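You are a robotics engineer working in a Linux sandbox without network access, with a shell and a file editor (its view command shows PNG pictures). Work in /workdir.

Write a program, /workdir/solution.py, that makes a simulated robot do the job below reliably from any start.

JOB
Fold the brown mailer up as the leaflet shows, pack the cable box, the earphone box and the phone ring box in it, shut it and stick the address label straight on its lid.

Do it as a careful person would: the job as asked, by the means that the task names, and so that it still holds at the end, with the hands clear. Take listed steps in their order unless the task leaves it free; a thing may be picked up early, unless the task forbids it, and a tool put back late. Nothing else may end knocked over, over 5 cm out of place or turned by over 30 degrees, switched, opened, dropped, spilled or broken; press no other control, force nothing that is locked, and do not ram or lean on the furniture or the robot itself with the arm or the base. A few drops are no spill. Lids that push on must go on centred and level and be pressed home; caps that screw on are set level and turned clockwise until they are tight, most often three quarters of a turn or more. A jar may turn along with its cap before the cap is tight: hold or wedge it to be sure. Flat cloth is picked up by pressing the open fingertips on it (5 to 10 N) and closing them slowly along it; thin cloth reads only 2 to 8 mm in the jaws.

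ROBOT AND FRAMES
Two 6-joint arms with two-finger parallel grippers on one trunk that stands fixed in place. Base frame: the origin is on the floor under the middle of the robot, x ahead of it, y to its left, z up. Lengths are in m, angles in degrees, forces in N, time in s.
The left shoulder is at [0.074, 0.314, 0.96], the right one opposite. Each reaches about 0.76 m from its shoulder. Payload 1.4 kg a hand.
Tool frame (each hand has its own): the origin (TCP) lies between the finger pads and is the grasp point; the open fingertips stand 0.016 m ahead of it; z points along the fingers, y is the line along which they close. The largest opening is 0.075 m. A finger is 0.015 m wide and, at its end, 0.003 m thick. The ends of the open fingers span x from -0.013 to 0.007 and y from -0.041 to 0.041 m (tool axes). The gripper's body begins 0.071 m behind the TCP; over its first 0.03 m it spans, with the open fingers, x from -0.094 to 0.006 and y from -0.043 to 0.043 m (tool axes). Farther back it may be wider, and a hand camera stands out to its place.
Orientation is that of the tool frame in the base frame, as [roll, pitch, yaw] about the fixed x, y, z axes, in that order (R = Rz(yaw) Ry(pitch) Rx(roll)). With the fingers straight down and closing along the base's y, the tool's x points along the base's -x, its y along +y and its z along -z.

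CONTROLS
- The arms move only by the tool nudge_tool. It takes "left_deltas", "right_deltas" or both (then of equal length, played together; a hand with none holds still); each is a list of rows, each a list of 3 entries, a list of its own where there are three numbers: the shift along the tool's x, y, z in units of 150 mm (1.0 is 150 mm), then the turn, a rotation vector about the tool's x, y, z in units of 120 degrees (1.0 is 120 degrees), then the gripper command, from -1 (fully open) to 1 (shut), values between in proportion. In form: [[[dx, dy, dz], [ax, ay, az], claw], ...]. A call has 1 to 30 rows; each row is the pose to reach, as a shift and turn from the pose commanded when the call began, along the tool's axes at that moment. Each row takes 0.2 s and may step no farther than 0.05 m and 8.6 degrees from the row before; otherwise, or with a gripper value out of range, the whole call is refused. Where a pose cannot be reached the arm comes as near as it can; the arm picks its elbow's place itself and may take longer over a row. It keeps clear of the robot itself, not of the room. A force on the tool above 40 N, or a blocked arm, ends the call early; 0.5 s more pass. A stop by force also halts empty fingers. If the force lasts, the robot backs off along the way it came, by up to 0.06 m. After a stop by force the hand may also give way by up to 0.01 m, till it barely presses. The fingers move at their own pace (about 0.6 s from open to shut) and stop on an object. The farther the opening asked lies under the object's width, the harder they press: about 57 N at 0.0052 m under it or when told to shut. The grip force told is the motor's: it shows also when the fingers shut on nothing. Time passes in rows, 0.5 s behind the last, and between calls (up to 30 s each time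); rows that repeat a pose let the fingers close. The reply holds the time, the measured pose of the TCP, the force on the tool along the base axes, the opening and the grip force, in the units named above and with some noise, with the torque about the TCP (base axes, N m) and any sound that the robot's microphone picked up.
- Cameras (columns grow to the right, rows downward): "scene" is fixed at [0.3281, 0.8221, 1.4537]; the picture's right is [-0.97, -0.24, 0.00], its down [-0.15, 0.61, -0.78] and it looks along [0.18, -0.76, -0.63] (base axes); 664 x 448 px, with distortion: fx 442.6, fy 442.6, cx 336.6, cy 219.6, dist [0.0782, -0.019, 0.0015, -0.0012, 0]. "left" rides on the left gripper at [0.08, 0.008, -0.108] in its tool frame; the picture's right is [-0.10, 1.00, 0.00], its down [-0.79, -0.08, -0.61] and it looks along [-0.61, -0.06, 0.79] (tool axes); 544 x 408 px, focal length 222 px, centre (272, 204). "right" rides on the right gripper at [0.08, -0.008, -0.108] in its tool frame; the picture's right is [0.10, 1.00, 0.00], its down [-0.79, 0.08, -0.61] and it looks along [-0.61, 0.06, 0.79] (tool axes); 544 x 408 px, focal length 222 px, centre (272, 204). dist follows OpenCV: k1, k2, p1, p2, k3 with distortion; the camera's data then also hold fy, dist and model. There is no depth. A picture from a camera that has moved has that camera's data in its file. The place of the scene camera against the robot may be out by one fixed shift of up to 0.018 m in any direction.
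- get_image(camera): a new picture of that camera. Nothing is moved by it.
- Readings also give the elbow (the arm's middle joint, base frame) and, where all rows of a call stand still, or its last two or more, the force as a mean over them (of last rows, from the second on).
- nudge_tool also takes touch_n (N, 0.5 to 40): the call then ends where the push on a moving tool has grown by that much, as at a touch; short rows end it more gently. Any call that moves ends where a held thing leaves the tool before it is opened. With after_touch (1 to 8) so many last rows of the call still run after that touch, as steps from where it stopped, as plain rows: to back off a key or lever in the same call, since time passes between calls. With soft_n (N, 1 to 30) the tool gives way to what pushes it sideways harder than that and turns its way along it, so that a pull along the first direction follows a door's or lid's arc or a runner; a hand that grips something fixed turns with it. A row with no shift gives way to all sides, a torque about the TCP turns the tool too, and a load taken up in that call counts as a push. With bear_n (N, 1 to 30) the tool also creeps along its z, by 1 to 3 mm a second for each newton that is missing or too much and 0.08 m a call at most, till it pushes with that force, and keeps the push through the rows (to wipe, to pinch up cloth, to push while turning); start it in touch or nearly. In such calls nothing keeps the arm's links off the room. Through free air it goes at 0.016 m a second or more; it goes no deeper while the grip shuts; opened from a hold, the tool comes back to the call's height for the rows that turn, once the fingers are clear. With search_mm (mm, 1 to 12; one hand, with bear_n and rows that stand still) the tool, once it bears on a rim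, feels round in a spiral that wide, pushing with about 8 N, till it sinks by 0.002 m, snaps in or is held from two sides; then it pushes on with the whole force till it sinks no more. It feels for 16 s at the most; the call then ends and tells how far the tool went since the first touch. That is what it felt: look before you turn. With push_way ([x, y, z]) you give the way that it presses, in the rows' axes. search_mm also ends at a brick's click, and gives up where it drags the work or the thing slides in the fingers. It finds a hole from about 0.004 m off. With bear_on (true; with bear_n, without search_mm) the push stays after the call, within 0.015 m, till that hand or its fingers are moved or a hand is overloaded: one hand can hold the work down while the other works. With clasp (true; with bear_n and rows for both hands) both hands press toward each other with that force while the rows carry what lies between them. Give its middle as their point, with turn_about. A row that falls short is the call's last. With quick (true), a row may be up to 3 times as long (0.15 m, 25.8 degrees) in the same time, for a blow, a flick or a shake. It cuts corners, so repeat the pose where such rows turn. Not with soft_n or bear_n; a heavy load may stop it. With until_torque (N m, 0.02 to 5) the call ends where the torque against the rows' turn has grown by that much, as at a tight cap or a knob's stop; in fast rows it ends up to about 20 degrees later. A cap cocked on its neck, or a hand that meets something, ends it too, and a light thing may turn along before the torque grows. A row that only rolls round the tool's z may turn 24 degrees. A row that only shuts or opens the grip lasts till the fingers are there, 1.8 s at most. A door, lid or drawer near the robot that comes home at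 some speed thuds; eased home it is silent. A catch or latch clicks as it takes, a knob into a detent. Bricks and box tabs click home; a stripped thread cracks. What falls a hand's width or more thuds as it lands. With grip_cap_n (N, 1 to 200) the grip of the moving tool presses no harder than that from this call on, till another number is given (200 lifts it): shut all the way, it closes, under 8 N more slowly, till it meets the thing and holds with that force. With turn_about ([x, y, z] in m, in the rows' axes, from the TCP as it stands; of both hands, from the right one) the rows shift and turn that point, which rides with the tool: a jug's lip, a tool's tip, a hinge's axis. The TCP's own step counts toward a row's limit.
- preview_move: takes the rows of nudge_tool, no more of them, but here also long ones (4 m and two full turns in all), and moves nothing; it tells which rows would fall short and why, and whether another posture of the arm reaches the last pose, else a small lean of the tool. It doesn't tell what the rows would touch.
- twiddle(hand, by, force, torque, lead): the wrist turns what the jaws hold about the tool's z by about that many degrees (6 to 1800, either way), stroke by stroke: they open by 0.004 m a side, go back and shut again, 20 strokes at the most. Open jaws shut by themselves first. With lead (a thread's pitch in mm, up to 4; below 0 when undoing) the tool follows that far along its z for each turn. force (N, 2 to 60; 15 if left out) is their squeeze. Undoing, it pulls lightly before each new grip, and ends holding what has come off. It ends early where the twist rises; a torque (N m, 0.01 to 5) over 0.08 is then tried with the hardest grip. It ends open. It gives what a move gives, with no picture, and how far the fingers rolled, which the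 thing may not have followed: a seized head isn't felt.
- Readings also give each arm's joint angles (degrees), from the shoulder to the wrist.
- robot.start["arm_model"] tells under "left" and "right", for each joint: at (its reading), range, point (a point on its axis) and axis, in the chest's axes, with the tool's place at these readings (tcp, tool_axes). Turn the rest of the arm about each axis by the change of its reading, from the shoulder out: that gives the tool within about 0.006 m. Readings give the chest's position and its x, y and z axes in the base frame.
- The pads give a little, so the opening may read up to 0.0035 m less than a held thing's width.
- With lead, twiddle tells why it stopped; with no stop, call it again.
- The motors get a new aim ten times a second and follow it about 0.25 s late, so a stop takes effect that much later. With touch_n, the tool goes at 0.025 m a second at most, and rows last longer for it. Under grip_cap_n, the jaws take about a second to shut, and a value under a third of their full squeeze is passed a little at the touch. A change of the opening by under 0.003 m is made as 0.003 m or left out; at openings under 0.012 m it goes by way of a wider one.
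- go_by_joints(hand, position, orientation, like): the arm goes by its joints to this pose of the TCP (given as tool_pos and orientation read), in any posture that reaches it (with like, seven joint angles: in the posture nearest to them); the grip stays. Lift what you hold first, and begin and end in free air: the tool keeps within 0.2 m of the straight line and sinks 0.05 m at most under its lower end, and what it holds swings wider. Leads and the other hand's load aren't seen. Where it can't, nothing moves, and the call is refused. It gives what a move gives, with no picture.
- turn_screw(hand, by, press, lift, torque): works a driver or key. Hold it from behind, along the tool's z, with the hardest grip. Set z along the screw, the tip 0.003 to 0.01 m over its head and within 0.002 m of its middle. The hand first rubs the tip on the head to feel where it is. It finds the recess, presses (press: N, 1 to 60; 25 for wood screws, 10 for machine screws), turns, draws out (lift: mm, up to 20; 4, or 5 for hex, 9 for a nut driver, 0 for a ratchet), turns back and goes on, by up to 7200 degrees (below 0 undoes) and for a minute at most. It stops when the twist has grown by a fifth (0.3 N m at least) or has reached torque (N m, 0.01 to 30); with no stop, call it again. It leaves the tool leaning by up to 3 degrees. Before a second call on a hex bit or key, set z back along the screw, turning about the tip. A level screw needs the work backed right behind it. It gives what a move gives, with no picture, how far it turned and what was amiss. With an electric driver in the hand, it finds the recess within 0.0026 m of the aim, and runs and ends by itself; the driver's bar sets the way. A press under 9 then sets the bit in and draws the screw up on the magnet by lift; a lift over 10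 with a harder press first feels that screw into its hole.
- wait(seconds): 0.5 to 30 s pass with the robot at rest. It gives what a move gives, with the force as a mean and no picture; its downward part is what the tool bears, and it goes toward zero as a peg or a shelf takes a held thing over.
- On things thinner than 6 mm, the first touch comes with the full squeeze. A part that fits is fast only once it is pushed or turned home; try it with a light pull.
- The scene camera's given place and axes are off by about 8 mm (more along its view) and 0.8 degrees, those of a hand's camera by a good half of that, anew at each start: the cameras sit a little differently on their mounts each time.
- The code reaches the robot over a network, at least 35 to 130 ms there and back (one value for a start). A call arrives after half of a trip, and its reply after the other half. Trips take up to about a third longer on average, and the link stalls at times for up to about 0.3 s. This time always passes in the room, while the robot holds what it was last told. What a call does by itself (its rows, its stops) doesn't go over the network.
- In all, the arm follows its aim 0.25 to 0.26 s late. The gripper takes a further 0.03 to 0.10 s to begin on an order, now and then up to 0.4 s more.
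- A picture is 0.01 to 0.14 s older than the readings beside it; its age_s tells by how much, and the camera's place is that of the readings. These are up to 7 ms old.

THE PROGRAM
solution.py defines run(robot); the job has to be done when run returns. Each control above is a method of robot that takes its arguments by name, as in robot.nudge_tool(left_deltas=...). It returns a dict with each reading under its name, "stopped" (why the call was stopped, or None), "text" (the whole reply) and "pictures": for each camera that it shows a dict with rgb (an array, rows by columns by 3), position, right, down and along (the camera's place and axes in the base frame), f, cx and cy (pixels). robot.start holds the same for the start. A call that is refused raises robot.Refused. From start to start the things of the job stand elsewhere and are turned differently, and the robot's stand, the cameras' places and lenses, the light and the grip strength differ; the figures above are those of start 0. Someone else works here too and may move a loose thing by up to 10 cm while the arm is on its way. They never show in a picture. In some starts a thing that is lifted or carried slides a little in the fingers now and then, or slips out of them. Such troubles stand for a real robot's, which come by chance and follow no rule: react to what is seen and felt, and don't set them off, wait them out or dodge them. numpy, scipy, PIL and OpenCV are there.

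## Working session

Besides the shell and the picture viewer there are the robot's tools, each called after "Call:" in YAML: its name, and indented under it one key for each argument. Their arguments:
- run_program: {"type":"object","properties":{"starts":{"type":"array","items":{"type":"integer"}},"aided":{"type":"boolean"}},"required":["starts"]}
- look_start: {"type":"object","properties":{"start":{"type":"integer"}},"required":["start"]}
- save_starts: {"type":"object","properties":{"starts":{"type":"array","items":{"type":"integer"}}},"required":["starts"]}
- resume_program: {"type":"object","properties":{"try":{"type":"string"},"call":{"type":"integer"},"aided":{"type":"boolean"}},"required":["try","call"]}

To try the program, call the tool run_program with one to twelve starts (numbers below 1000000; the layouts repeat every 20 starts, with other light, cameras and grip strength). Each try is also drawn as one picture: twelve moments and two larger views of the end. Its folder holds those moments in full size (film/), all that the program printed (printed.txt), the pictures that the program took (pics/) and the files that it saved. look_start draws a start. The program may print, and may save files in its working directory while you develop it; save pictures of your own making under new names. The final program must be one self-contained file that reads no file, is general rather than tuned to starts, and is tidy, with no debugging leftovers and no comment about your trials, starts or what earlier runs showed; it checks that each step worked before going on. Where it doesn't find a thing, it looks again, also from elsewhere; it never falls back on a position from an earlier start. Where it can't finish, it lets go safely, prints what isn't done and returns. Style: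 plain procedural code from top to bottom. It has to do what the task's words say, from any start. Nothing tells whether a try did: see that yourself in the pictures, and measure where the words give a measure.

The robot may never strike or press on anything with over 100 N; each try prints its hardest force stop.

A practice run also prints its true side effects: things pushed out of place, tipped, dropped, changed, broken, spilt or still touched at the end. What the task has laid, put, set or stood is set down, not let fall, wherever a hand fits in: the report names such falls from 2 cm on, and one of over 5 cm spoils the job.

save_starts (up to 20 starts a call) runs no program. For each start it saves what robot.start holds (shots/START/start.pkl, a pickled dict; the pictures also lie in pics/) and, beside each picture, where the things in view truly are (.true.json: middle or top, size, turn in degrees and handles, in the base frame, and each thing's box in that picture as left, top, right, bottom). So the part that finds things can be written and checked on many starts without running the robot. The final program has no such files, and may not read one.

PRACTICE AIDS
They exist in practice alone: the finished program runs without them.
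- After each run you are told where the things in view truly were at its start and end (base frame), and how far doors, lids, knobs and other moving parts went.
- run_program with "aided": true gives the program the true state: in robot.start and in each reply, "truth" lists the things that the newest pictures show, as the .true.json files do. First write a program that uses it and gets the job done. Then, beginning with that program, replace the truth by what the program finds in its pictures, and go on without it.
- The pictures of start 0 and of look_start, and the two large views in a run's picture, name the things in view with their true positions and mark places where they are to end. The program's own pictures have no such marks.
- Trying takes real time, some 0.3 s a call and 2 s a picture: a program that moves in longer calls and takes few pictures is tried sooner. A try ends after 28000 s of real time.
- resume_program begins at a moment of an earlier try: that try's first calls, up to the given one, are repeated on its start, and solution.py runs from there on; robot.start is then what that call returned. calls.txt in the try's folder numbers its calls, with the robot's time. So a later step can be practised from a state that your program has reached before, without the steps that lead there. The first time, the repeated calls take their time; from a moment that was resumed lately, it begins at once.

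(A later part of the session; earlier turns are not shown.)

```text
start 6: the program ran to its end; ended at 753 s after 684 calls; force stops 0; side effects: ob box front is still touched; picture: runs/092_start6/film.png
truly, at the start (base frame, m): brown mailer middle [0.303, 0.051, 0.751], turned -109.0 degrees; cable box middle [0.338, 0.469, 0.762], turned 7.0 degrees; brown mailer inside top [0.306, 0.05, 0.753], turned -109.0 degrees; earphone box middle [0.343, 0.391, 0.762], turned -1.0 degrees; phone ring box middle [0.349, 0.313, 0.762], turned 10.0 degrees; address label middle [0.361, -0.315, 0.825], turned -90.0 degrees; brown mailer right outer wall middle [0.263, -0.06, 0.751], turned to -0.0 degrees (shut 90.0, open 0.0); brown mailer right wall top middle [0.253, -0.09, 0.751], turned to -0.0 degrees (shut 90.0, open 0.0); brown mailer right front ear middle [0.192, -0.024, 0.751], turned to -0.0 degrees (shut 90.0, open 0.0); brown mailer right back ear middle [0.341, -0.077, 0.751], turned to 0.0 degrees (shut 90.0, open 0.0); brown mailer right inner wall middle [0.242, -0.12, 0.751], turned to -0.0 degrees (shut 90.0, open 0.0); brown mailer front wall middle [0.227, 0.078, 0.751], turned to 0.0 degrees (shut 90.0, open 0.0); brown mailer back wall middle [0.379, 0.024, 0.751], turned to -0.0 degrees (shut 90.0, open 0.0); brown mailer right lid wing middle [0.421, -0.095, 0.751], turned to 0.0 degrees (shut 90.0, open 0.0); brown mailer left inner wall middle [0.363, 0.222, 0.751], turned to -0.0 degrees (shut 90.0, open 0.0); brown mailer left front ear middle [0.264, 0.179, 0.751], turned to -0.0 degrees (shut 90.0, open 0.0)
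truly, at the end (base frame, m): brown mailer middle [0.418, 0.149, 0.752], turned -100.0 degrees; cable box middle [0.338, 0.474, 0.762], turned 7.0 degrees; brown mailer inside top [0.422, 0.148, 0.753], turned -100.0 degrees; earphone box middle [0.343, 0.396, 0.762], turned -1.0 degrees; phone ring box middle [0.348, 0.319, 0.762], turned 10.0 degrees; address label middle [0.361, -0.315, 0.825], turned -90.0 degrees; brown mailer right inner wall middle [0.4, 0.051, 0.816], turned to 74.8 degrees (shut 90.0, open 0.0); brown mailer left front ear middle [0.403, 0.238, 0.78], turned to 89.7 degrees (shut 90.0, open 0.0); brown mailer front wall middle [0.366, 0.158, 0.78], turned to 88.3 degrees (shut 90.0, open 0.0); brown mailer right wall top middle [0.396, 0.027, 0.801], turned to 28.8 degrees (shut 90.0, open 0.0); brown mailer right front ear middle [0.373, 0.07, 0.78], turned to 88.9 degrees (shut 90.0, open 0.0); brown mailer left inner wall middle [0.436, 0.249, 0.811], turned to 63.9 degrees (shut 90.0, open 0.0); brown mailer right lid wing middle [0.454, 0.043, 0.86], turned to 0.0 degrees (shut 90.0, open 0.0); brown mailer right outer wall middle [0.399, 0.045, 0.775], turned to 51.9 degrees (shut 90.0, open 0.0); brown mailer left outer wall middle [0.437, 0.256, 0.773], turned to 46.4 degrees (shut 90.0, open 0.0); brown mailer right back ear middle [0.432, 0.06, 0.78], turned to 88.9 degrees (shut 90.0, open 0.0)
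truly, parts that move: brown mailer right outer wall turns from 90 (shut) to 0 (open) degrees: -0 at the start, -0 to 90.6 on the way, 51.9 at the end; brown mailer right wall top turns from 90 (shut) to 0 (open) degrees: -0 at the start, -0 to 65.6 on the way, 28.8 at the end; brown mailer right front ear turns from 90 (shut) to 0 (open) degrees: -0 at the start, -0 to 172 on the way, 88.9 at the end; brown mailer right back ear turns from 90 (shut) to 0 (open) degrees: 0 at the start, -77.9 to 154.5 on the way, 88.9 at the end; brown mailer right inner wall turns from 90 (shut) to 0 (open) degrees: -0 at the start, -0 to 127 on the way, 74.8 at the end; brown mailer front wall turns from 90 (shut) to 0 (open) degrees: 0 at the start, -1 to 97.6 on the way, 88.3 at the end; brown mailer back wall turns from 90 (shut) to 0 (open) degrees: -0 at the start, -0 to 162.3 on the way, 89 at the end; brown mailer right lid wing turns from 90 (shut) to 0 (open) degrees: 0 at the start, 0 to 0 on the way, 0 at the end
TROUBLE 13 roll_side did not work ['attempt']
real 2174 s, began 11:26:23

start 9: the program ran to its end; ended at 937 s after 967 calls; force stops 0; side effects: none; picture: runs/092_start9/film.png
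truly, at the start (base frame, m): brown mailer middle [0.324, -0.079, 0.751], turned -93.0 degrees; cable box middle [0.395, 0.192, 0.762], turned -175.0 degrees; brown mailer inside top [0.328, -0.079, 0.753], turned -93.0 degrees; earphone box middle [0.392, 0.27, 0.762], turned 177.0 degrees; phone ring box middle [0.39, 0.348, 0.762], turned -172.0 degrees; address label middle [0.411, -0.415, 0.825], turned -90.0 degrees; brown mailer left inner wall middle [0.334, 0.102, 0.751], turned to -0.0 degrees (shut 90.0, open 0.0); brown mailer left wall top middle [0.332, 0.071, 0.751], turned to -0.0 degrees (shut 90.0, open 0.0); brown mailer front wall middle [0.244, -0.074, 0.751], turned to 0.0 degrees (shut 90.0, open 0.0); brown mailer right outer wall middle [0.317, -0.196, 0.751], turned to -0.0 degrees (shut 90.0, open 0.0); brown mailer back wall middle [0.404, -0.084, 0.751], turned to -0.0 degrees (shut 90.0, open 0.0); brown mailer left outer wall middle [0.33, 0.038, 0.751], turned to -0.0 degrees (shut 90.0, open 0.0); brown mailer right front ear middle [0.239, -0.182, 0.751], turned to -0.0 degrees (shut 90.0, open 0.0); brown mailer right back ear middle [0.397, -0.191, 0.751], turned to 0.0 degrees (shut 90.0, open 0.0); brown mailer right wall top middle [0.315, -0.229, 0.751], turned to -0.0 degrees (shut 90.0, open 0.0); brown mailer left front ear middle [0.251, 0.033, 0.751], turned to -0.0 degrees (shut 90.0, open 0.0)
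truly, at the end (base frame, m): brown mailer middle [0.41, 0.05, 0.751], turned -98.0 degrees; address label middle [0.409, 0.035, 0.809], turned -92.0 degrees; picking tray middle [0.389, 0.272, 0.757], turned -178.0 degrees; label feeder middle [0.455, -0.415, 0.787], turned -90.0 degrees; brown mailer left wall top middle [0.421, 0.135, 0.81], turned to 83.7 degrees (shut 90.0, open 0.0); brown mailer left outer wall middle [0.421, 0.138, 0.781], turned to 89.6 degrees (shut 90.0, open 0.0); brown mailer left inner wall middle [0.42, 0.131, 0.782], turned to 95.5 degrees (shut 90.0, open 0.0); brown mailer left lid wing middle [0.42, 0.122, 0.787], turned to 103.3 degrees (shut 90.0, open 0.0); brown mailer front wall middle [0.358, 0.057, 0.78], turned to 89.3 degrees (shut 90.0, open 0.0); brown mailer lid middle [0.41, 0.05, 0.807], turned to 91.5 degrees (shut 90.0, open 0.0); brown mailer right wall top middle [0.398, -0.034, 0.81], turned to 87.3 degrees (shut 90.0, open 0.0); right drawer of the table middle [0.398, -0.39, 0.655], slid to 0.0 (shut 0.0, open 0.31); brown mailer right outer wall middle [0.398, -0.037, 0.781], turned to 89.5 degrees (shut 90.0, open 0.0); left drawer of the table middle [0.398, 0.21, 0.655], slid to 0.0 (shut 0.0, open 0.31); brown mailer right inner wall middle [0.399, -0.03, 0.782], turned to 92.0 degrees (shut 90.0, open 0.0); brown mailer back wall middle [0.46, 0.044, 0.781], turned to 91.2 degrees (shut 90.0, open 0.0)
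truly, parts that move: brown mailer left inner wall turns from 90 (shut) to 0 (open) degrees: -0 at the start, -0.1 to 111.9 on the way, 95.5 at the end; brown mailer left wall top turns from 90 (shut) to 0 (open) degrees: -0 at the start, -0.1 to 90.3 on the way, 83.7 at the end; brown mailer front wall turns from 90 (shut) to 0 (open) degrees: 0 at the start, -1.3 to 97.5 on the way, 89.3 at the end; brown mailer right outer wall turns from 90 (shut) to 0 (open) degrees: -0 at the start, -0 to 90.5 on the way, 89.5 at the end; brown mailer back wall turns from 90 (shut) to 0 (open) degrees: -0 at the start, -0 to 161.9 on the way, 91.2 at the end; brown mailer left outer wall turns from 90 (shut) to 0 (open) degrees: -0 at the start, -2.6 to 90 on the way, 89.6 at the end; brown mailer right front ear turns from 90 (shut) to 0 (open) degrees: -0 at the start, -1.5 to 171.3 on the way, 89.5 at the end; brown mailer right back ear turns from 90 (shut) to 0 (open) degrees: 0 at the start, -76.4 to 172 on the way, 89.5 at the end
real 2178 s, began 11:27:45

start 10: the program ran to its end; ended at 846 s after 841 calls; force stops 0; side effects: none; picture: runs/092_start10/film.png
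truly, at the start (base frame, m): brown mailer middle [0.42, -0.037, 0.751], turned -96.0 degrees; cable box middle [0.519, 0.364, 0.762], turned 41.0 degrees; brown mailer inside top [0.424, -0.037, 0.753], turned -96.0 degrees; earphone box middle [0.568, 0.303, 0.762], turned 33.0 degrees; phone ring box middle [0.616, 0.242, 0.762], turned 44.0 degrees; address label middle [0.511, -0.415, 0.825], turned -90.0 degrees; brown mailer right front ear middle [0.33, -0.135, 0.751], turned to -0.0 degrees (shut 90.0, open 0.0); brown mailer front wall middle [0.34, -0.028, 0.751], turned to 0.0 degrees (shut 90.0, open 0.0); brown mailer right outer wall middle [0.407, -0.153, 0.751], turned to -0.0 degrees (shut 90.0, open 0.0); brown mailer right wall top middle [0.404, -0.185, 0.751], turned to -0.0 degrees (shut 90.0, open 0.0); brown mailer right inner wall middle [0.4, -0.217, 0.751], turned to -0.0 degrees (shut 90.0, open 0.0); brown mailer left front ear middle [0.353, 0.079, 0.751], turned to -0.0 degrees (shut 90.0, open 0.0); brown mailer right back ear middle [0.487, -0.152, 0.751], turned to 0.0 degrees (shut 90.0, open 0.0); brown mailer back wall middle [0.5, -0.045, 0.751], turned to -0.0 degrees (shut 90.0, open 0.0); brown mailer left outer wall middle [0.433, 0.08, 0.751], turned to -0.0 degrees (shut 90.0, open 0.0); brown mailer left wall top middle [0.436, 0.112, 0.751], turned to -0.0 degrees (shut 90.0, open 0.0)
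truly, at the end (base frame, m): brown mailer middle [0.378, 0.065, 0.751], turned -109.0 degrees; cable box middle [0.395, 0.102, 0.761], turned -18.0 degrees; brown mailer inside top [0.382, 0.063, 0.753], turned -109.0 degrees; earphone box middle [0.398, 0.037, 0.761], turned 71.0 degrees; phone ring box middle [0.356, 0.049, 0.761], turned 71.0 degrees; address label middle [0.511, -0.415, 0.825], turned -90.0 degrees; brown mailer tuck flap middle [0.327, 0.082, 0.862], turned to 53.3 degrees (shut 90.0, open 0.0); brown mailer left wall top middle [0.405, 0.145, 0.81], turned to 81.9 degrees (shut 90.0, open 0.0); brown mailer left outer wall middle [0.406, 0.149, 0.781], turned to 89.6 degrees (shut 90.0, open 0.0); brown mailer left inner wall middle [0.404, 0.142, 0.782], turned to 97.3 degrees (shut 90.0, open 0.0); brown mailer lid middle [0.388, 0.061, 0.84], turned to 51.7 degrees (shut 90.0, open 0.0); brown mailer front wall middle [0.33, 0.081, 0.78], turned to 90.5 degrees (shut 90.0, open 0.0); label feeder middle [0.555, -0.415, 0.787], turned -90.0 degrees; brown mailer right wall top middle [0.351, -0.016, 0.81], turned to 84.4 degrees (shut 90.0, open 0.0); brown mailer right lid wing middle [0.353, -0.003, 0.823], turned to 103.2 degrees (shut 90.0, open 0.0); picking tray middle [0.568, 0.303, 0.757], turned 38.0 degrees
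truly, parts that move: brown mailer right front ear turns from 90 (shut) to 0 (open) degrees: -0 at the start, -0 to 172 on the way, 89.4 at the end; brown mailer front wall turns from 90 (shut) to 0 (open) degrees: 0 at the start, -0.6 to 96.9 on the way, 90.5 at the end; brown mailer right outer wall turns from 90 (shut) to 0 (open) degrees: -0 at the start, -0 to 90.3 on the way, 89.5 at the end; brown mailer right wall top turns from 90 (shut) to 0 (open) degrees: -0 at the start, -0 to 98.2 on the way, 84.4 at the end; brown mailer right inner wall turns from 90 (shut) to 0 (open) degrees: -0 at the start, -0 to 111.4 on the way, 94.8 at the end; brown mailer left front ear turns from 90 (shut) to 0 (open) degrees: -0 at the start, -0 to 172 on the way, 89.4 at the end; brown mailer right back ear turns from 90 (shut) to 0 (open) degrees: 0 at the start, -77.5 to 172 on the way, 89.4 at the end; brown mailer back wall turns from 90 (shut) to 0 (open) degrees: -0 at the start, -0 to 162.2 on the way, 91.2 at the end
TROUBLE 22 shut_lid did not work ['attempt']
real 2043 s, began 11:26:13

start 12: the program ran to its end; ended at 630 s after 621 calls; force stops 0; side effects: none; picture: runs/092_start12/film.png
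truly, at the start (base frame, m): brown mailer middle [0.382, -0.059, 0.751], turned -68.0 degrees; cable box middle [0.459, 0.383, 0.762], turned -29.0 degrees; brown mailer inside top [0.386, -0.058, 0.753], turned -68.0 degrees; earphone box middle [0.417, 0.317, 0.762], turned -37.0 degrees; phone ring box middle [0.375, 0.251, 0.762], turned -26.0 degrees; address label middle [0.411, -0.415, 0.825], turned -90.0 degrees; brown mailer front wall middle [0.308, -0.09, 0.751], turned to 0.0 degrees (shut 90.0, open 0.0); brown mailer left inner wall middle [0.313, 0.109, 0.751], turned to -0.0 degrees (shut 90.0, open 0.0); brown mailer left wall top middle [0.325, 0.08, 0.751], turned to -0.0 degrees (shut 90.0, open 0.0); brown mailer right front ear middle [0.349, -0.189, 0.751], turned to -0.0 degrees (shut 90.0, open 0.0); brown mailer left outer wall middle [0.337, 0.05, 0.751], turned to -0.0 degrees (shut 90.0, open 0.0); brown mailer left front ear middle [0.268, 0.01, 0.751], turned to -0.0 degrees (shut 90.0, open 0.0); brown mailer right outer wall middle [0.426, -0.168, 0.751], turned to -0.0 degrees (shut 90.0, open 0.0); brown mailer left back ear middle [0.414, 0.07, 0.751], turned to 0.0 degrees (shut 90.0, open 0.0); brown mailer back wall middle [0.457, -0.029, 0.751], turned to -0.0 degrees (shut 90.0, open 0.0); brown mailer right wall top middle [0.439, -0.198, 0.751], turned to -0.0 degrees (shut 90.0, open 0.0)
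truly, at the end (base frame, m): brown mailer middle [0.407, -0.083, 0.751], turned -101.0 degrees; cable box middle [0.418, -0.044, 0.761], turned -10.0 degrees; brown mailer inside top [0.411, -0.083, 0.753], turned -101.0 degrees; earphone box middle [0.417, 0.317, 0.762], turned -37.0 degrees; phone ring box middle [0.376, 0.251, 0.762], turned -26.0 degrees; address label middle [0.411, -0.415, 0.825], turned -90.0 degrees; brown mailer left lid wing middle [0.475, 0.004, 0.86], turned to -0.0 degrees (shut 90.0, open 0.0); brown mailer left wall top middle [0.423, 0.001, 0.81], turned to 79.2 degrees (shut 90.0, open 0.0); brown mailer tuck flap middle [0.457, -0.092, 0.935], turned to 0.7 degrees (shut 90.0, open 0.0); brown mailer left outer wall middle [0.424, 0.004, 0.781], turned to 89.6 degrees (shut 90.0, open 0.0); brown mailer left inner wall middle [0.422, -0.003, 0.783], turned to 100.0 degrees (shut 90.0, open 0.0); brown mailer right lid wing middle [0.44, -0.189, 0.86], turned to -1.3 degrees (shut 90.0, open 0.0); brown mailer lid middle [0.458, -0.092, 0.859], turned to -0.7 degrees (shut 90.0, open 0.0); brown mailer right wall top middle [0.392, -0.167, 0.809], turned to 91.3 degrees (shut 90.0, open 0.0); brown mailer front wall middle [0.357, -0.073, 0.78], turned to 89.9 degrees (shut 90.0, open 0.0); label feeder middle [0.455, -0.415, 0.787], turned -90.0 degrees
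truly, parts that move: brown mailer front wall turns from 90 (shut) to 0 (open) degrees: 0 at the start, 0 to 96.9 on the way, 89.9 at the end; brown mailer left inner wall turns from 90 (shut) to 0 (open) degrees: -0 at the start, -0 to 112.4 on the way, 100 at the end; brown mailer left wall top turns from 90 (shut) to 0 (open) degrees: -0 at the start, -0.2 to 85.4 on the way, 79.2 at the end; brown mailer right front ear turns from 90 (shut) to 0 (open) degrees: -0 at the start, -1.4 to 170.9 on the way, 89.4 at the end; brown mailer left outer wall turns from 90 (shut) to 0 (open) degrees: -0 at the start, -0.9 to 90.1 on the way, 89.6 at the end; brown mailer left front ear turns from 90 (shut) to 0 (open) degrees: -0 at the start, -0 to 172 on the way, 89.4 at the end; brown mailer right outer wall turns from 90 (shut) to 0 (open) degrees: -0 at the start, -0 to 90.4 on the way, 89.5 at the end; brown mailer left back ear turns from 90 (shut) to 0 (open) degrees: 0 at the start, -44.5 to 172 on the way, 89.5 at the end
TROUBLE 16 pack did not work ['attempt']
real 1584 s, began 11:27:54

start 14: the program ran to its end; ended at 831 s after 893 calls; force stops 0; side effects: none; picture: runs/092_start14/film.png
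truly, at the start (base frame, m): brown mailer middle [0.242, -0.047, 0.751], turned -73.0 degrees; cable box middle [0.473, 0.324, 0.762], turned -73.0 degrees; brown mailer inside top [0.246, -0.046, 0.753], turned -73.0 degrees; earphone box middle [0.397, 0.305, 0.762], turned -81.0 degrees; phone ring box middle [0.321, 0.286, 0.762], turned -70.0 degrees; address label middle [0.361, -0.365, 0.825], turned -90.0 degrees; brown mailer back wall middle [0.319, -0.024, 0.751], turned to -0.0 degrees (shut 90.0, open 0.0); brown mailer front wall middle [0.165, -0.07, 0.751], turned to 0.0 degrees (shut 90.0, open 0.0); brown mailer right back ear middle [0.349, -0.127, 0.751], turned to 0.0 degrees (shut 90.0, open 0.0); brown mailer right outer wall middle [0.276, -0.159, 0.751], turned to -0.0 degrees (shut 90.0, open 0.0); brown mailer left back ear middle [0.287, 0.079, 0.751], turned to 0.0 degrees (shut 90.0, open 0.0); brown mailer left outer wall middle [0.208, 0.066, 0.751], turned to -0.0 degrees (shut 90.0, open 0.0); brown mailer lid middle [0.395, -0.001, 0.751], turned to -0.0 degrees (shut 90.0, open 0.0); brown mailer right wall top middle [0.285, -0.19, 0.751], turned to -0.0 degrees (shut 90.0, open 0.0); brown mailer right front ear middle [0.197, -0.173, 0.751], turned to -0.0 degrees (shut 90.0, open 0.0); brown mailer left front ear middle [0.136, 0.033, 0.751], turned to -0.0 degrees (shut 90.0, open 0.0)
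truly, at the end (base frame, m): address label middle [0.415, 0.01, 0.809], turned -91.0 degrees; label feeder middle [0.405, -0.365, 0.787], turned -90.0 degrees; picking tray middle [0.397, 0.305, 0.757], turned -76.0 degrees; brown mailer left wall top middle [0.427, 0.11, 0.81], turned to 82.1 degrees (shut 90.0, open 0.0); brown mailer left outer wall middle [0.427, 0.113, 0.781], turned to 89.6 degrees (shut 90.0, open 0.0); brown mailer left inner wall middle [0.426, 0.106, 0.782], turned to 97.1 degrees (shut 90.0, open 0.0); brown mailer left lid wing middle [0.426, 0.097, 0.787], turned to 103.3 degrees (shut 90.0, open 0.0); brown mailer right wall top middle [0.407, -0.059, 0.81], turned to 88.9 degrees (shut 90.0, open 0.0); brown mailer front wall middle [0.365, 0.032, 0.78], turned to 89.3 degrees (shut 90.0, open 0.0); brown mailer lid middle [0.417, 0.025, 0.807], turned to 91.5 degrees (shut 90.0, open 0.0); brown mailer right outer wall middle [0.406, -0.063, 0.781], turned to 89.5 degrees (shut 90.0, open 0.0); brown mailer right inner wall middle [0.407, -0.055, 0.781], turned to 90.4 degrees (shut 90.0, open 0.0); brown mailer back wall middle [0.467, 0.019, 0.781], turned to 91.2 degrees (shut 90.0, open 0.0); square parcel middle [0.666, 0.305, 0.77], turned -96.0 degrees
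truly, parts that move: brown mailer back wall turns from 90 (shut) to 0 (open) degrees: -0 at the start, -0 to 162.2 on the way, 91.2 at the end; brown mailer front wall turns from 90 (shut) to 0 (open) degrees: 0 at the start, 0 to 97.6 on the way, 89.3 at the end; brown mailer right back ear turns from 90 (shut) to 0 (open) degrees: 0 at the start, -77.4 to 172 on the way, 89.5 at the end; brown mailer right outer wall turns from 90 (shut) to 0 (open) degrees: -0 at the start, -0 to 90.8 on the way, 89.5 at the end; brown mailer left back ear turns from 90 (shut) to 0 (open) degrees: 0 at the start, -77.4 to 172 on the way, 89.5 at the end; brown mailer left outer wall turns from 90 (shut) to 0 (open) degrees: -0 at the start, -1.7 to 90.8 on the way, 89.6 at the end; brown mailer lid turns from 90 (shut) to 0 (open) degrees: -0 at the start, -3.3 to 91.5 on the way, 91.5 at the end; brown mailer right wall top turns from 90 (shut) to 0 (open) degrees: -0 at the start, -0 to 98.2 on the way, 88.9 at the end
real 2069 s, began 11:26:21

start 15: the program ran to its end; ended at 635 s after 601 calls; force stops 0; side effects: none; picture: runs/092_start15/film.png
truly, at the start (base frame, m): brown mailer middle [0.249, -0.083, 0.751], turned -104.0 degrees; cable box middle [0.235, 0.235, 0.762], turned 80.0 degrees; brown mailer inside top [0.253, -0.084, 0.753], turned -104.0 degrees; earphone box middle [0.311, 0.217, 0.762], turned 72.0 degrees; phone ring box middle [0.386, 0.199, 0.762], turned 83.0 degrees; address label middle [0.361, -0.465, 0.825], turned -90.0 degrees; brown mailer left inner wall middle [0.291, 0.093, 0.751], turned to -0.0 degrees (shut 90.0, open 0.0); brown mailer left wall top middle [0.284, 0.063, 0.751], turned to -0.0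 degrees (shut 90.0, open 0.0); brown mailer left outer wall middle [0.276, 0.031, 0.751], turned to -0.0 degrees (shut 90.0, open 0.0); brown mailer left back ear middle [0.351, 0.003, 0.751], turned to 0.0 degrees (shut 90.0, open 0.0); picking tray middle [0.311, 0.217, 0.757], turned 77.0 degrees; brown mailer back wall middle [0.327, -0.102, 0.751], turned to -0.0 degrees (shut 90.0, open 0.0); brown mailer right back ear middle [0.3, -0.206, 0.751], turned to 0.0 degrees (shut 90.0, open 0.0); brown mailer left front ear middle [0.197, 0.04, 0.751], turned to -0.0 degrees (shut 90.0, open 0.0); brown mailer right outer wall middle [0.221, -0.197, 0.751], turned to -0.0 degrees (shut 90.0, open 0.0); brown mailer lid middle [0.404, -0.121, 0.751], turned to -0.0 degrees (shut 90.0, open 0.0)
truly, at the end (base frame, m): brown mailer middle [0.41, -0.075, 0.751], turned -109.0 degrees; cable box middle [0.431, -0.042, 0.761], turned -21.0 degrees; brown mailer inside top [0.414, -0.076, 0.753], turned -109.0 degrees; earphone box middle [0.31, 0.218, 0.762], turned 72.0 degrees; phone ring box middle [0.386, 0.201, 0.762], turned 83.0 degrees; address label middle [0.361, -0.465, 0.825], turned -90.0 degrees; picking tray middle [0.31, 0.218, 0.757], turned 77.0 degrees; brown mailer right lid wing middle [0.427, -0.185, 0.86], turned to -1.4 degrees (shut 90.0, open 0.0); brown mailer left outer wall middle [0.439, 0.009, 0.781], turned to 89.6 degrees (shut 90.0, open 0.0); brown mailer left wall top middle [0.438, 0.005, 0.81], turned to 82.1 degrees (shut 90.0, open 0.0); brown mailer left inner wall middle [0.437, 0.002, 0.782], turned to 97.1 degrees (shut 90.0, open 0.0); brown mailer right wall top middle [0.382, -0.156, 0.81], turned to 85.8 degrees (shut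 90.0, open 0.0); label feeder middle [0.405, -0.465, 0.787], turned -90.0 degrees; brown mailer front wall middle [0.361, -0.058, 0.78], turned to 90.2 degrees (shut 90.0, open 0.0); brown mailer right outer wall middle [0.381, -0.159, 0.781], turned to 89.5 degrees (shut 90.0, open 0.0); brown mailer right inner wall middle [0.383, -0.152, 0.782], turned to 93.4 degrees (shut 90.0, open 0.0)
truly, parts that move: brown mailer left inner wall turns from 90 (shut) to 0 (open) degrees: -0 at the start, -0 to 112.2 on the way, 97.1 at the end; brown mailer left wall top turns from 90 (shut) to 0 (open) degrees: -0 at the start, -0.2 to 82.2 on the way, 82.1 at the end; brown mailer left outer wall turns from 90 (shut) to 0 (open) degrees: -0 at the start, -0.8 to 90.7 on the way, 89.6 at the end; brown mailer left back ear turns from 90 (shut) to 0 (open) degrees: 0 at the start, -44.4 to 172 on the way, 89.5 at the end; brown mailer back wall turns from 90 (shut) to 0 (open) degrees: -0 at the start, -0 to 162.2 on the way, 90.5 at the end; brown mailer right back ear turns from 90 (shut) to 0 (open) degrees: 0 at the start, -77.5 to 172 on the way, 89.5 at the end; brown mailer left front ear turns from 90 (shut) to 0 (open) degrees: -0 at the start, -0 to 172 on the way, 89.4 at the end; brown mailer right outer wall turns from 90 (shut) to 0 (open) degrees: -0 at the start, -0 to 90.6 on the way, 89.5 at the end
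TROUBLE 16 pack did not work ['attempt']
real 1641 s, began 11:27:11

start 18: the program ran to its end; ended at 898 s after 1003 calls; force stops 0; side effects: ob box lid is still touched; ob box left dust is still touched; ob box right dust is still touched; picture: runs/092_start18/film.png
truly, at the start (base frame, m): brown mailer middle [0.229, -0.068, 0.751], turned -92.0 degrees; cable box middle [0.383, 0.415, 0.762], turned 9.0 degrees; brown mailer inside top [0.233, -0.068, 0.753], turned -92.0 degrees; earphone box middle [0.391, 0.338, 0.762], turned 1.0 degrees; phone ring box middle [0.399, 0.26, 0.762], turned 12.0 degrees; address label middle [0.361, -0.365, 0.825], turned -90.0 degrees; brown mailer back wall middle [0.309, -0.07, 0.751], turned to -0.0 degrees (shut 90.0, open 0.0); brown mailer lid middle [0.388, -0.072, 0.751], turned to -0.0 degrees (shut 90.0, open 0.0); brown mailer right back ear middle [0.305, -0.177, 0.751], turned to 0.0 degrees (shut 90.0, open 0.0); brown mailer right lid wing middle [0.386, -0.17, 0.751], turned to 0.0 degrees (shut 90.0, open 0.0); brown mailer right outer wall middle [0.225, -0.185, 0.751], turned to -0.0 degrees (shut 90.0, open 0.0); brown mailer left back ear middle [0.31, 0.038, 0.751], turned to 0.0 degrees (shut 90.0, open 0.0); brown mailer left lid wing middle [0.391, 0.026, 0.751], turned to 0.0 degrees (shut 90.0, open 0.0); brown mailer tuck flap middle [0.463, -0.074, 0.751], turned to -0.0 degrees (shut 90.0, open 0.0); brown mailer right wall top middle [0.225, -0.217, 0.751], turned to -0.0 degrees (shut 90.0, open 0.0); brown mailer left outer wall middle [0.232, 0.05, 0.751], turned to -0.0 degrees (shut 90.0, open 0.0)
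truly, at the end (base frame, m): brown mailer middle [0.309, 0.051, 0.752], turned -96.0 degrees; cable box middle [0.316, 0.088, 0.761], turned -2.0 degrees; brown mailer inside top [0.313, 0.05, 0.753], turned -96.0 degrees; earphone box middle [0.334, 0.024, 0.762], turned -94.0 degrees; phone ring box middle [0.289, 0.025, 0.761], turned 87.0 degrees; brown mailer left lid wing middle [0.374, 0.143, 0.86], turned to 1.3 degrees (shut 90.0, open 0.0); brown mailer right lid wing middle [0.349, -0.051, 0.86], turned to 12.5 degrees (shut 90.0, open 0.0); brown mailer lid middle [0.364, 0.045, 0.859], turned to 0.6 degrees (shut 90.0, open 0.0); brown mailer left wall top middle [0.318, 0.136, 0.81], turned to 86.5 degrees (shut 90.0, open 0.0); brown mailer right inner wall middle [0.298, -0.055, 0.822], turned to 68.4 degrees (shut 90.0, open 0.0); brown mailer left back ear middle [0.348, 0.132, 0.78], turned to 89.4 degrees (shut 90.0, open 0.0); brown mailer right back ear middle [0.331, -0.032, 0.78], turned to 102.9 degrees (shut 90.0, open 0.0); brown mailer tuck flap middle [0.341, 0.048, 0.917], turned to 74.2 degrees (shut 90.0, open 0.0); brown mailer left inner wall middle [0.317, 0.132, 0.782], turned to 92.8 degrees (shut 90.0, open 0.0); brown mailer left outer wall middle [0.318, 0.139, 0.781], turned to 89.5 degrees (shut 90.0, open 0.0); brown mailer right wall top middle [0.296, -0.074, 0.8], turned to 17.4 degrees (shut 90.0, open 0.0)
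truly, parts that move: brown mailer back wall turns from 90 (shut) to 0 (open) degrees: -0 at the start, -0 to 161.9 on the way, 87.7 at the end; brown mailer lid turns from 90 (shut) to 0 (open) degrees: -0 at the start, -1.9 to 11.6 on the way, 0.6 at the end; brown mailer right back ear turns from 90 (shut) to 0 (open) degrees: 0 at the start, -76.4 to 172 on the way, 102.9 at the end; brown mailer right lid wing turns from 90 (shut) to 0 (open) degrees: 0 at the start, -6 to 27 on the way, 12.5 at the end; brown mailer right outer wall turns from 90 (shut) to 0 (open) degrees: -0 at the start, -0 to 90.8 on the way, 50.9 at the end; brown mailer left back ear turns from 90 (shut) to 0 (open) degrees: 0 at the start, -43.6 to 172 on the way, 89.4 at the end; brown mailer left lid wing turns from 90 (shut) to 0 (open) degrees: 0 at the start, 0 to 2.3 on the way, 1.3 at the end; brown mailer tuck flap turns from 90 (shut) to 0 (open) degrees: -0 at the start, -0 to 128.4 on the way, 74.2 at the end
TROUBLE 20 fold_wing did not work ['attempt']
real 2189 s, began 11:27:15
```

```bash
cd /workdir; for s in 1 2 4 6 9 10 12 14 15 18; do echo "#### $s"; awk '/^== /{p=($3=="roll_side")} p' runs/092_start$s/log.txt | grep -v "snag\|sync\|stop stopped" | sed 's/ e \[[^]]*\]//; s/ roll_side / /; s/  */ /g; s/\[ *[0-9]* *-*[0-9]* *-[0-9]*\] //' | cut -c1-110 | head -22 | tr '\n' '|'; echo; done
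```

```text
#### 1
== 10 left call 293 t 372| pinch 9.0 20.5 [-91. -14. 16.]| heard click| pinch 9.299999999999999 5.4 [-91. -20. 5.]| 36 106/2 back=89(-2) lbe=90(+0) lfe=90(+0) lo=90(+1) lt=79(+2) li=100(-4) |== 13 right call 413 t 524| pinch 8.7 34.8 [ 87. -11. 18.]| pinch 8.7 31.0 [ 88. -13. 16.]| 48 79/3 rbe=90(+0) rfe=90(+1) ro=90(+1) rt=70(+13) ri=109(-15) |
#### 2
== 10 left call 307 t 349| pinch 8.8 27.2 [-86. -13. 16.]| pinch 8.8 28.8 [-89. -14. 15.]| 38 114/3 lbe=88(-1) lfe=90(+3) lo=52(+0) lt=47(+2) li=66(-2) | pinch 8.8 22.2 [-88. -15. 15.]| pinch 8.8 27.7 [-89. -15. 19.]| 39 89/1 back=85(-1) lfe=90(-4) |roll_side, try 1: the left side wall did not lock.| 41 127/0 front=56(-1) | pinch 8.8 21.1 [-85. -13. 16.]| pinch 8.8 27.7 [-85. -13. 19.]| 43 94/2 front=89(+1) lo=90(+1) lt=70(+11) li=109(-14) | 44 101/17 lbe=103(-13) lfe=103(-13) lo=50(+42) lt=47(+33) li=67(+29) |== 13 right call 526 t 600| pinch 8.5 27.4 [88. -9. 17.]| pinch 8.5 33.7 [ 88. -13. 16.]| 58 83/11 back=81(-3) rfe=90(-1) ro=52(+0) rt=37(+8) ri=72(-9) | pinch 9.5 5.8 [ 87. -20. 4.]| pinch 9.0 10.1 [ 87. -15. 12.]| 59 75/10 rt=28(+12) |roll_side, try 1: the right side wall did not lock.| 61 102/39 front=56(+8) back=84(-15) lid=-0(+15) lo=46(+53) BAD|
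#### 4
== 10 left call 279 t 324| pinch 8.7 30.8 [-87. -11. 19.]| heard click| pinch 9.2 19.0 [-88. -14. 19.]| 35 83/7 back=89(-3) lbe=90(+0) lfe=90(+0) lo=90(+1) lt=80(+7) li=99(-25) |== 13 right call 407 t 465| heard click| pinch 9.299999999999999 7.3 [ 85. -18. 4.]| 47 89/4 rbe=90(+0) rfe=90(+1) ro=90(+1) rt=81(+2) ri=98(-5) | 48 116/7 rt=91(-6) ri=88(+8) |
#### 6
== 10 left call 307 t 339| pinch 8.7 23.1 [-84. -16. 18.]| pinch 8.7 26.3 [-85. -14. 18.]| 38 94/0 back=85(-1) lbe=90(+0) lfe=90(+0) lo=90(+0) lt=70(+11) li=109(-10) | 39 90/24 lo=52(+39) lt=47(+35) li=65(+35) |== 13 right call 445 t 498| pinch 8.4 30.2 [ 87. -12. 16.]| pinch 9.0 9.0 [ 88. -13. 7.]| 53 72/17 back=80(-2) rfe=90(+3) ro=52(+1) rt=37(+8) ri=71(-8) | pinch 8.7 22.4 [ 87. -13. 15.]| pinch 8.7 22.2 [ 87. -13. 14.]| 54 71/10 rt=28(+12) |roll_side, try 1: the right side wall did not lock.| 56 105/23 front=56(+4) lo=47(+38) | 57 take_wall 135/24 lo=47(+49) | pinch 9.299999999999999 6.5 [ 87. -14. 6.]| pinch 9.0 9.4 [ 88. -13. 6.]| 58 73/14 front=88(-0) back=88(-3) lo=47(+43) | pinch 8.4 31.7 [ 91. -16. 9.]| pinch 8.4 28.6 [ 89. -13. 15.]|roll_side, try 2: the right side wall did not lock.|The left hand did not get clear: left hand would fall short: row 10 (row 10: joint 6 at its end (1 is at the s|
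#### 9
== 10 left call 291 t 347| heard click| pinch 9.299999999999999 6.7 [-89. -17. 4.]| 36 89/6 back=89(-3) lbe=90(+1) lfe=90(+2) lo=90(+0) lt=81(+8) li=98(+1) |== 13 right call 413 t 486| heard click| pinch 9.299999999999999 6.8 [ 87. -18. 7.]| 48 75/0 rbe=90(+0) rfe=90(+0) ro=90(+1) rt=82(+2) ri=97(-5) | 49 98/5 rt=87(-1) ri=92(+4) |
#### 10
== 10 left call 293 t 361| heard click| pinch 9.5 5.2 [-87. -17. 6.]| 36 88/1 back=89(-3) lbe=90(+0) lfe=89(+1) lo=90(+1) lt=80(+3) li=99(-2) |== 13 right call 411 t 501| pinch 8.7 21.1 [ 87. -14. 16.]| pinch 8.7 28.6 [ 88. -12. 17.]| 48 84/1 rbe=90(+0) rfe=90(+0) ro=90(+1) rt=76(+6) ri=103(-8) | heard click| 49 110/0 rt=84(-3) ri=95(-1) |
#### 12
== 10 left call 291 t 337| pinch 9.0 25.8 [-84. -16. 14.]| heard click| pinch 9.299999999999999 8.2 [-85. -21. 3.]| 36 94/1 back=89(-2) lbe=90(+0) lfe=89(+1) lo=90(+0) lt=79(+5) li=100(-1) |== 13 right call 429 t 499| pinch 8.6 32.2 [ 88. -14. 17.]| heard click| pinch 9.0 29.3 [ 88. -12. 19.]| 51 69/3 rbe=90(+0) rfe=90(+0) ro=90(+1) rt=80(+2) ri=99(-3) | 52 101/4 rt=91(-8) ri=88(+10) |
#### 14
== 10 left call 277 t 315| pinch 9.299999999999999 9.9 [-85. -18. 6.]| pinch 8.9 23.8 [-85. -15. 16.]| 34 91/7 lbe=89(+1) lfe=89(+1) lo=90(+1) lt=78(+6) li=102(-7) | heard click| 35 126/5 back=89(-2) |== 13 right call 397 t 452| pinch 8.9 21.1 [ 87. -11. 16.]| heard click| pinch 9.5 4.7 [ 86. -17. 8.]| 46 70/2 rbe=90(+0) rfe=90(+0) ro=90(+1) rt=81(+2) ri=98(-3) | 47 107/3 rt=89(-5) ri=90(+7) |
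#### 15
== 10 left call 275 t 327| pinch 9.0 19.3 [-85. -12. 17.]| pinch 8.8 24.6 [-86. -15. 14.]| 34 94/8 lbe=88(-2) lfe=90(+3) lo=52(+1) lt=43(+3) li=65(-3) | pinch 9.4 10.0 [-86. -18. 7.]| pinch 9.0 21.5 [-86. -14. 16.]| 35 93/9 lo=90(+1) lt=76(+6) li=103(-5) | heard click| 36 115/8 back=89(-1) lt=82(+1) li=97(+1) |== 13 right call 440 t 523| heard click| pinch 9.4 10.4 [ 88. -16. 14.]| 50 70/6 rbe=90(+0) rfe=90(+0) ro=90(+1) rt=80(+5) ri=99(-6) | 51 96/4 rt=86(-2) ri=93(-1) |
#### 18
== 10 left call 293 t 330| heard click| pinch 8.9 33.3 [-91. -13. 20.]| 36 83/4 back=88(-2) lbe=89(+1) lfe=89(+1) lo=90(+1) lt=81(+0) li=98(-3) | 37 109/4 lt=88(-6) li=92(+4) |== 13 right call 429 t 485|roll_side, try 1: right hand would fall short: row 17, 18 (row 17: the arm would meet the robot's body; short | 52 142/5 ro=52(-3) rt=54(+54) | 53 take_wall 124/2 rfe=89(+13) ri=62(-53) | 54 48/8 tilt=2(-2) rbe=103(-17) rfe=91(+2) ro=67(+17) rt=17(+63) ri=79(+13) | 55 75/25 rbe=101(-11) rfe=100(-9) ro=47(+33) ri=72(+23) BAD|roll_side, try 2: the mailer was not seen clearly.| 57 123/24 ro=48(+38) | 58 take_wall 94/16 | 59 77/21 |
```

```bash
cd /workdir; f(){ echo "#### $1"; sed -n "/^== $2 /,/^== $3 /p" runs/092_start$1/log.txt | grep -v "sync" | sed 's/  */ /g' | cut -c1-${4:-230} | head -${5:-16}; }; f 18 12 14 330 9; f 12 16 17; f 15 16 17 300; f 10 22 23 300 24; f 1 15 16 200 8
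```

```text
#### 18
== 12 crease_side right call 413 t 462
 peek 49 crease_side [367 50 -87] z808 tilt 39 ro=37
 50 crease_side 173/1 [375 77 -87] e [ 9 -17 -4] ro=17(+1) 
== 13 roll_side right call 429 t 485
roll_side, try 1: right hand would fall short: row 17, 18 (row 17: the arm would meet the robot's body; short by 0.009 m and 2.0 degrees; no clear posture reaches the last pose from here; it does with the tool turned by [-2.0, 15.0, -2.0] degrees about the base axes).
 snag ['roll_side:778', 'pinch_side:769', 'go:448', 'move:438']
 peek 51 snag [373 75 -87] z754 tilt 0 rbe=90 rfe=90 ro=90 rt=70 ri=110
 52 142/5 [371 75 -87] e [ 8 -16 -4] ro=52(-3) rt=54(+54) 
 53 take_wall 124/2 [371 75 -87] e [ 8 -16 -4] rfe=89(+13) ri=62(-53) 
#### 12
== 16 pack earphone box call 539 t 588
 61 earphone box 32/17 [655 78 91 4] e [ 238 -239 -52] tilt 0 BAD
 62 earphone box 18/29 [397 324 144 4] e [-20 7 1] tilt 0 BAD
 63 earphone box 34/21 [655 78 91 4] e [ 238 -239 -52] tilt 0 BAD
 64 earphone box 15/30 [397 324 145 4] e [-20 7 2] tilt 0 BAD
 65 earphone box 19/6 [396 324 146 5] e [-21 7 3] tilt 0 BAD
pack, try 1: the earphone box was not found.
 snag ['pack:834', 'pick:798', 'locate:510']
 peek 66 snag [ 407 -83 -101] z751 tilt 0
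 68 earphone box 3/26 [ 424 -91 -100 3] e [ 7 -408 -63] tilt 0 BAD
 69 earphone box 38/17 [655 78 91 4] e [ 238 -239 -52] tilt 0 BAD
 70 earphone box 17/29 [396 323 142 4] e [-21 6 -1] tilt 0 BAD
 71 earphone box 34/21 [655 78 91 4] e [ 238 -239 -52] tilt 0 BAD
 72 earphone box 15/31 [397 324 143 4] e [-20 7 0] tilt 0 BAD
 73 earphone box 19/6 [398 325 146 5] e [-19 8 3] tilt 0 BAD
pack, try 2: the earphone box was not found.
#### 15
== 16 pack earphone box call 538 t 605
 60 earphone box 48/0 [301 218 72 5] e [-9 0 0] tilt 0 
 61 earphone box 29/0 [300 218 73 5] e [-10 0 1] tilt 0 
pack, try 1: left hand would fall short: row 2, 3 (row 2: the arm would meet the robot's body; short by 0.003 m and 0.0 degrees; no clear posture reaches the last pose from here; it does with the tool turned by [-13.0, 4.0, -6.0] degrees about the base axes).
 snag ['pack:834', 'pick:814', 'go:448', 'move:438']
 peek 62 snag [ 410 -75 -109] z751 tilt 0
 64 earphone box 4/20 [ 419 -98 -109 3] e [ 109 -316 -1] tilt 0 BAD
 65 earphone box 48/0 [301 218 73 5] e [-9 0 1] tilt 0 
 66 earphone box 29/0 [300 218 73 5] e [-10 0 1] tilt 0 
pack, try 2: left hand would fall short: row 2, 3 (row 2: the arm would meet the robot's body; short by 0.004 m and 0.0 degrees; no clear posture reaches the last pose from here; it does with the tool turned by [-13.0, 4.0, -6.0] degrees about the base axes).
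 snag ['pack:834', 'pick:814', 'go:448', 'move:438']
 peek 67 snag [ 410 -75 -109] z751 tilt 0
 69 earphone box 4/20 [ 418 -97 -108 3] e [ 108 -315 0] tilt 0 BAD
 70 earphone box 48/0 [301 218 73 5] e [-9 0 1] tilt 0 
 71 earphone box 30/0 [300 217 73 5] e [-10 -1 1] tilt 0 
pack, try 3: left hand would fall short: row 2, 3 (row 2: the arm would meet the robot's body; short by 0.004 m and 0.0 degrees; no clear posture reaches the last pose from here; it does with the tool turned by [-13.0, 4.0, -6.0] degrees about the base axes).
#### 10
== 22 shut_lid call 764 t 778
 87 tuck_lid 91/0 [408 32 -93] e [4 0 0] lid=67(+1) flap=105(-1) rw=103(+1) 
 peek 88 shut_lid [ 378 65 -109] z751 tilt 0 lid=52 flap=53 lw=103
 89 shut_lid 112/26 [ 378 65 -109] e [ 4 -1 1] lid=52(+0) flap=53(+55) lw=103(-3) 
shut_lid, try 1: the lid does not stay shut.
 snag ['shut_lid:925', 'require:369']
 peek 90 snag [ 378 65 -109] z751 tilt 0 flap=53
 91 113/27 [ 378 65 -109] e [ 3 -1 1] 
shut_lid, try 2: the left hand cannot reach its place.
 snag ['shut_lid:919', 'tuck_lid:912', 'lid:906', 'aim:384']
 peek 92 snag [ 378 65 -109] z751 tilt 0 flap=53
 93 119/28 [ 378 65 -109] e [ 3 -1 1] 
shut_lid, try 3: the left hand cannot reach its place.
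 snag ['shut_lid:919', 'tuck_lid:912', 'lid:906', 'aim:384']
 peek 94 snag [ 378 65 -109] z751 tilt 0 flap=53
TROUBLE 22 shut_lid did not work ['attempt']
real 2043 s, began 11:26:13
#### 1
== 15 pack cable box call 479 t 594
 52 cable box 58/0 [449 451 157 5] e [11 -4 -1] tilt 0 
 53 cable box 51/0 [450 450 158 5] e [12 -5 0] tilt 0 
 55 held cable box 10/6 [-1.1 0.5 -1. ]
 56 pack 63/22 [381 -53 -89] e [ 7 -6 0] ri=65(+29) BAD
pack, try 1: the mailer was not seen clearly.
 snag ['pack:841', 'look:499', 'require:369']
 peek 57 snag [381 -53 -89] z751 tilt 0 ri=65
```

```bash
cd /workdir; for s in 1 2 4 6 9 10 12 14 15 18; do echo "## $s: $(grep ', try [0-9]' runs/092_start$s/log.txt | cut -c1-75 | tr '\n' '|') $(grep -c BAD runs/092_start$s/log.txt) $(grep -c 'fold_ear .* e ' runs/092_start$s/log.txt)" | cut -c1-330; done; for s in 4 9 14; do sed -n "/^== 18 /,\$p" runs/092_start$s/log.txt | sed 's/  */ /g' | cut -c1-120 | tr '\n' '|'; echo; done
```

```text
## 1: pack, try 1: the mailer was not seen clearly.|pack, try 2: the cable box was not found.|pack, try 3: the cable box was not found.| 13 5
## 2: roll_side, try 1: the left side wall did not lock.|roll_side, try 1: the right side wall did not lock.|roll_side, try 2: the mailer was not seen clearly.|roll_side, try 3: the mailer was not seen clearly.| 2 7
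## 4: fold_flap, try 1: the flap does not stay folded.| 4 6
## 6: roll_side, try 1: the right side wall did not lock.|roll_side, try 2: the right side wall did not lock.|roll_side, try 3: the right side wall did not lock.| 0 8
## 9: pack, try 1: the cable box was not seen from close by.|pack, try 1: the earphone box was not seen from close by.|pack, try 1: the phone ring box was not seen from close by.|fold_flap, try 1: the flap does not stay folded.| 9 5
## 10: fold_flap, try 1: the flap does not stay folded.|shut_lid, try 1: the lid does not stay shut.|shut_lid, try 2: the left hand cannot reach its place.|shut_lid, try 3: the left hand cannot reach its place.| 3 5
## 12: pack, try 1: the earphone box was not found.|pack, try 2: the earphone box was not found.|pack, try 3: the earphone box was not found.| 18 6
## 14: fold_flap, try 1: the flap does not stay folded.| 3 5
## 15: pack, try 1: left hand would fall short: row 2, 3 (row 2: the arm would mee|pack, try 2: left hand would fall short: row 2, 3 (row 2: the arm would mee|pack, try 3: left hand would fall short: row 2, 3 (row 2: the arm would mee| 3 6
## 18: roll_side, try 1: right hand would fall short: row 17, 18 (row 17: the arm |roll_side, try 2: the mailer was not seen clearly.|fold_flap, try 1: the flap does not stay folded.|fold_wing, try 1: the right wing is not pinched against the lid.|fold_wing, try 2: the right wing is not pinched against the lid.|fold_wing, try 3:
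== 18 ready_lid call 587 t 602| 70 carry 103/2 [379 35 -90] e [ 1 -7 -1] |== 19 fold_flap call 613 t 619| peek 74 fold_flap [373 35 -93] z751 tilt 0 flap=21| 75 fold_flap 171/10 [365 31 -91] e [ 2 -7 -1] flap=11(+10) |fold_flap, try 1: the flap does not stay folded.| snag ['fold_flap:883', 'require:369']| peek 76 snag [365 32 -91] z752 tilt 0| sync [-0. 1. 2.] [-4. -0. -1.]| 78 hold_lid 147/22 [367 32 -91] e [ 0 -9 -1] back=90(+3) flap=11(+3) | peek 80 fold_flap [363 31 -91] z751 tilt 0 flap=126| 81 fold_flap 165/5 [364 31 -91] e [ 0 -6 -2] flap=73(-1) |== 20 fold_wing right call 710 t 693| 83 fold_wing 124/24 [363 32 -92] e [ 0 -8 -1] rw=172(+2) |== 21 fold_wing left call 735 t 707| 84 fold_wing 135/22 [364 33 -93] e [ 0 -8 -1] | 85 fold_wing 117/23 [361 33 -92] e [ 0 -7 -1] lw=172(+3) |== 22 shut_lid call 762 t 722| 86 tuck_lid 90/1 [410 34 -94] e [ 1 -6 -1] lid=67(+0) flap=105(-1) rw=103(+1) | peek 87 shut_lid [410 34 -94] z752 tilt 0 lid=92 flap=88 lw=103| 88 shut_lid 123/0 [410 34 -94] e [-8 9 -1] lid=92(+0) flap=88(+7) lw=103(-3) |== 23 stick_label call 820 t 777| 89 label 42/2 [ 348 -423 -91 76] e [-13 -8 -1] tilt 0 | 90 label 68/13 [ 356 -425 -91 75] e [ -5 -10 -1] tilt 0 | 91 stick_label 119/4 [401 50 -94] e [ 0 -7 -1] |== 24 end call 887 t 840|real 2072 s, began 11:27:01|
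== 18 ready_lid call 663 t 678| 86 carry 100/1 [388 31 -91] e [-5 -5 0] |== 19 fold_flap call 689 t 696| peek 90 fold_flap [379 30 -94] z751 tilt 0 flap=20| 91 fold_flap 178/4 [377 27 -92] e [-4 -4 -1] flap=11(+4) |fold_flap, try 1: the flap does not stay folded.| snag ['fold_flap:883', 'require:369']| peek 92 snag [377 27 -92] z752 tilt 0| sync [0. 1. 0.] [-2. -0. 1.]| 94 hold_lid 158/34 [378 28 -92] e [-5 -5 -1] back=90(+5) lid=-1(-8) | peek 96 fold_flap [375 28 -93] z751 tilt 0 flap=118| 97 fold_flap 173/4 [375 27 -93] e [-5 -4 0] flap=68(+0) lw=1(-5) |== 20 fold_wing right call 784 t 775| 98 fold_wing 162/4 [375 27 -93] e [-6 -4 -1] front=90(-5) | 99 fold_wing 135/35 [374 28 -93] e [-6 -5 -1] rw=172(+3) |== 21 fold_wing left call 809 t 790| 100 fold_wing 141/38 [375 28 -94] e [-6 -5 -1] | 101 fold_wing 140/35 [373 27 -94] e [-6 -4 0] lw=172(+4) |== 22 shut_lid call 836 t 807| 102 tuck_lid 84/1 [415 28 -98] e [-5 -3 -1] front=90(-0) back=91(-1) lid=70(+1) flap=104(-3) rw=103(-0) | peek 103 shut_lid [410 50 -98] z751 tilt 0 lid=92 flap=88 lw=103| 104 shut_lid 122/17 [410 50 -98] e [-6 -4 0] lid=92(+1) flap=88(+7) lw=103(-3) |== 23 stick_label call 894 t 865| 105 label 41/3 [ 391 -420 -90 75] e [-20 -5 0] tilt 0 | 106 label 77/4 [ 400 -422 -90 75] e [-11 -7 0] tilt 0 | 107 stick_label 111/19 [410 50 -98] e [-6 -4 0] |== 24 end call 965 t 934|real 2178 s, began 11:27:45|
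== 18 ready_lid call 575 t 587| 69 carry 103/0 [405 17 -93] e [-7 11 2] |== 19 fold_flap call 601 t 603| peek 73 fold_flap [401 17 -95] z751 tilt 0 flap=27| 74 fold_flap 174/4 [396 15 -95] e [-7 11 2] flap=13(+3) |fold_flap, try 1: the flap does not stay folded.| snag ['fold_flap:883', 'require:369']| peek 75 snag [396 15 -95] z752 tilt 0| sync [1. 1. 2.] [-2. -0. 1.]| peek 79 fold_flap [390 16 -96] z751 tilt 0 flap=128| 80 fold_flap 174/2 [391 16 -95] e [-7 11 2] flap=74(-4) |== 20 fold_wing right call 718 t 684| 82 fold_wing 139/21 [388 17 -96] e [-7 10 2] rw=172(+2) |== 21 fold_wing left call 743 t 698| 84 fold_wing 143/23 [385 18 -96] e [-8 10 2] lw=172(+3) |== 22 shut_lid call 770 t 713| 85 tuck_lid 79/3 [420 18 -97] e [-7 13 1] lid=67(+1) flap=104(-3) rw=103(-0) | peek 86 shut_lid [420 18 -97] z751 tilt 0 lid=92 flap=88 lw=103| 87 shut_lid 126/2 [420 18 -97] e [-11 21 2] lid=92(+1) flap=88(+7) lw=103(-3) |== 23 stick_label call 828 t 767| 88 label 68/2 [ 368 -357 -88 74] e [7 8 2] tilt 0 | 89 label 79/3 [ 369 -357 -88 74] e [8 8 2] tilt 0 | 90 stick_label 125/5 [417 25 -97] e [-8 13 2] |== 24 end call 891 t 828|real 2069 s, began 11:26:21|
```

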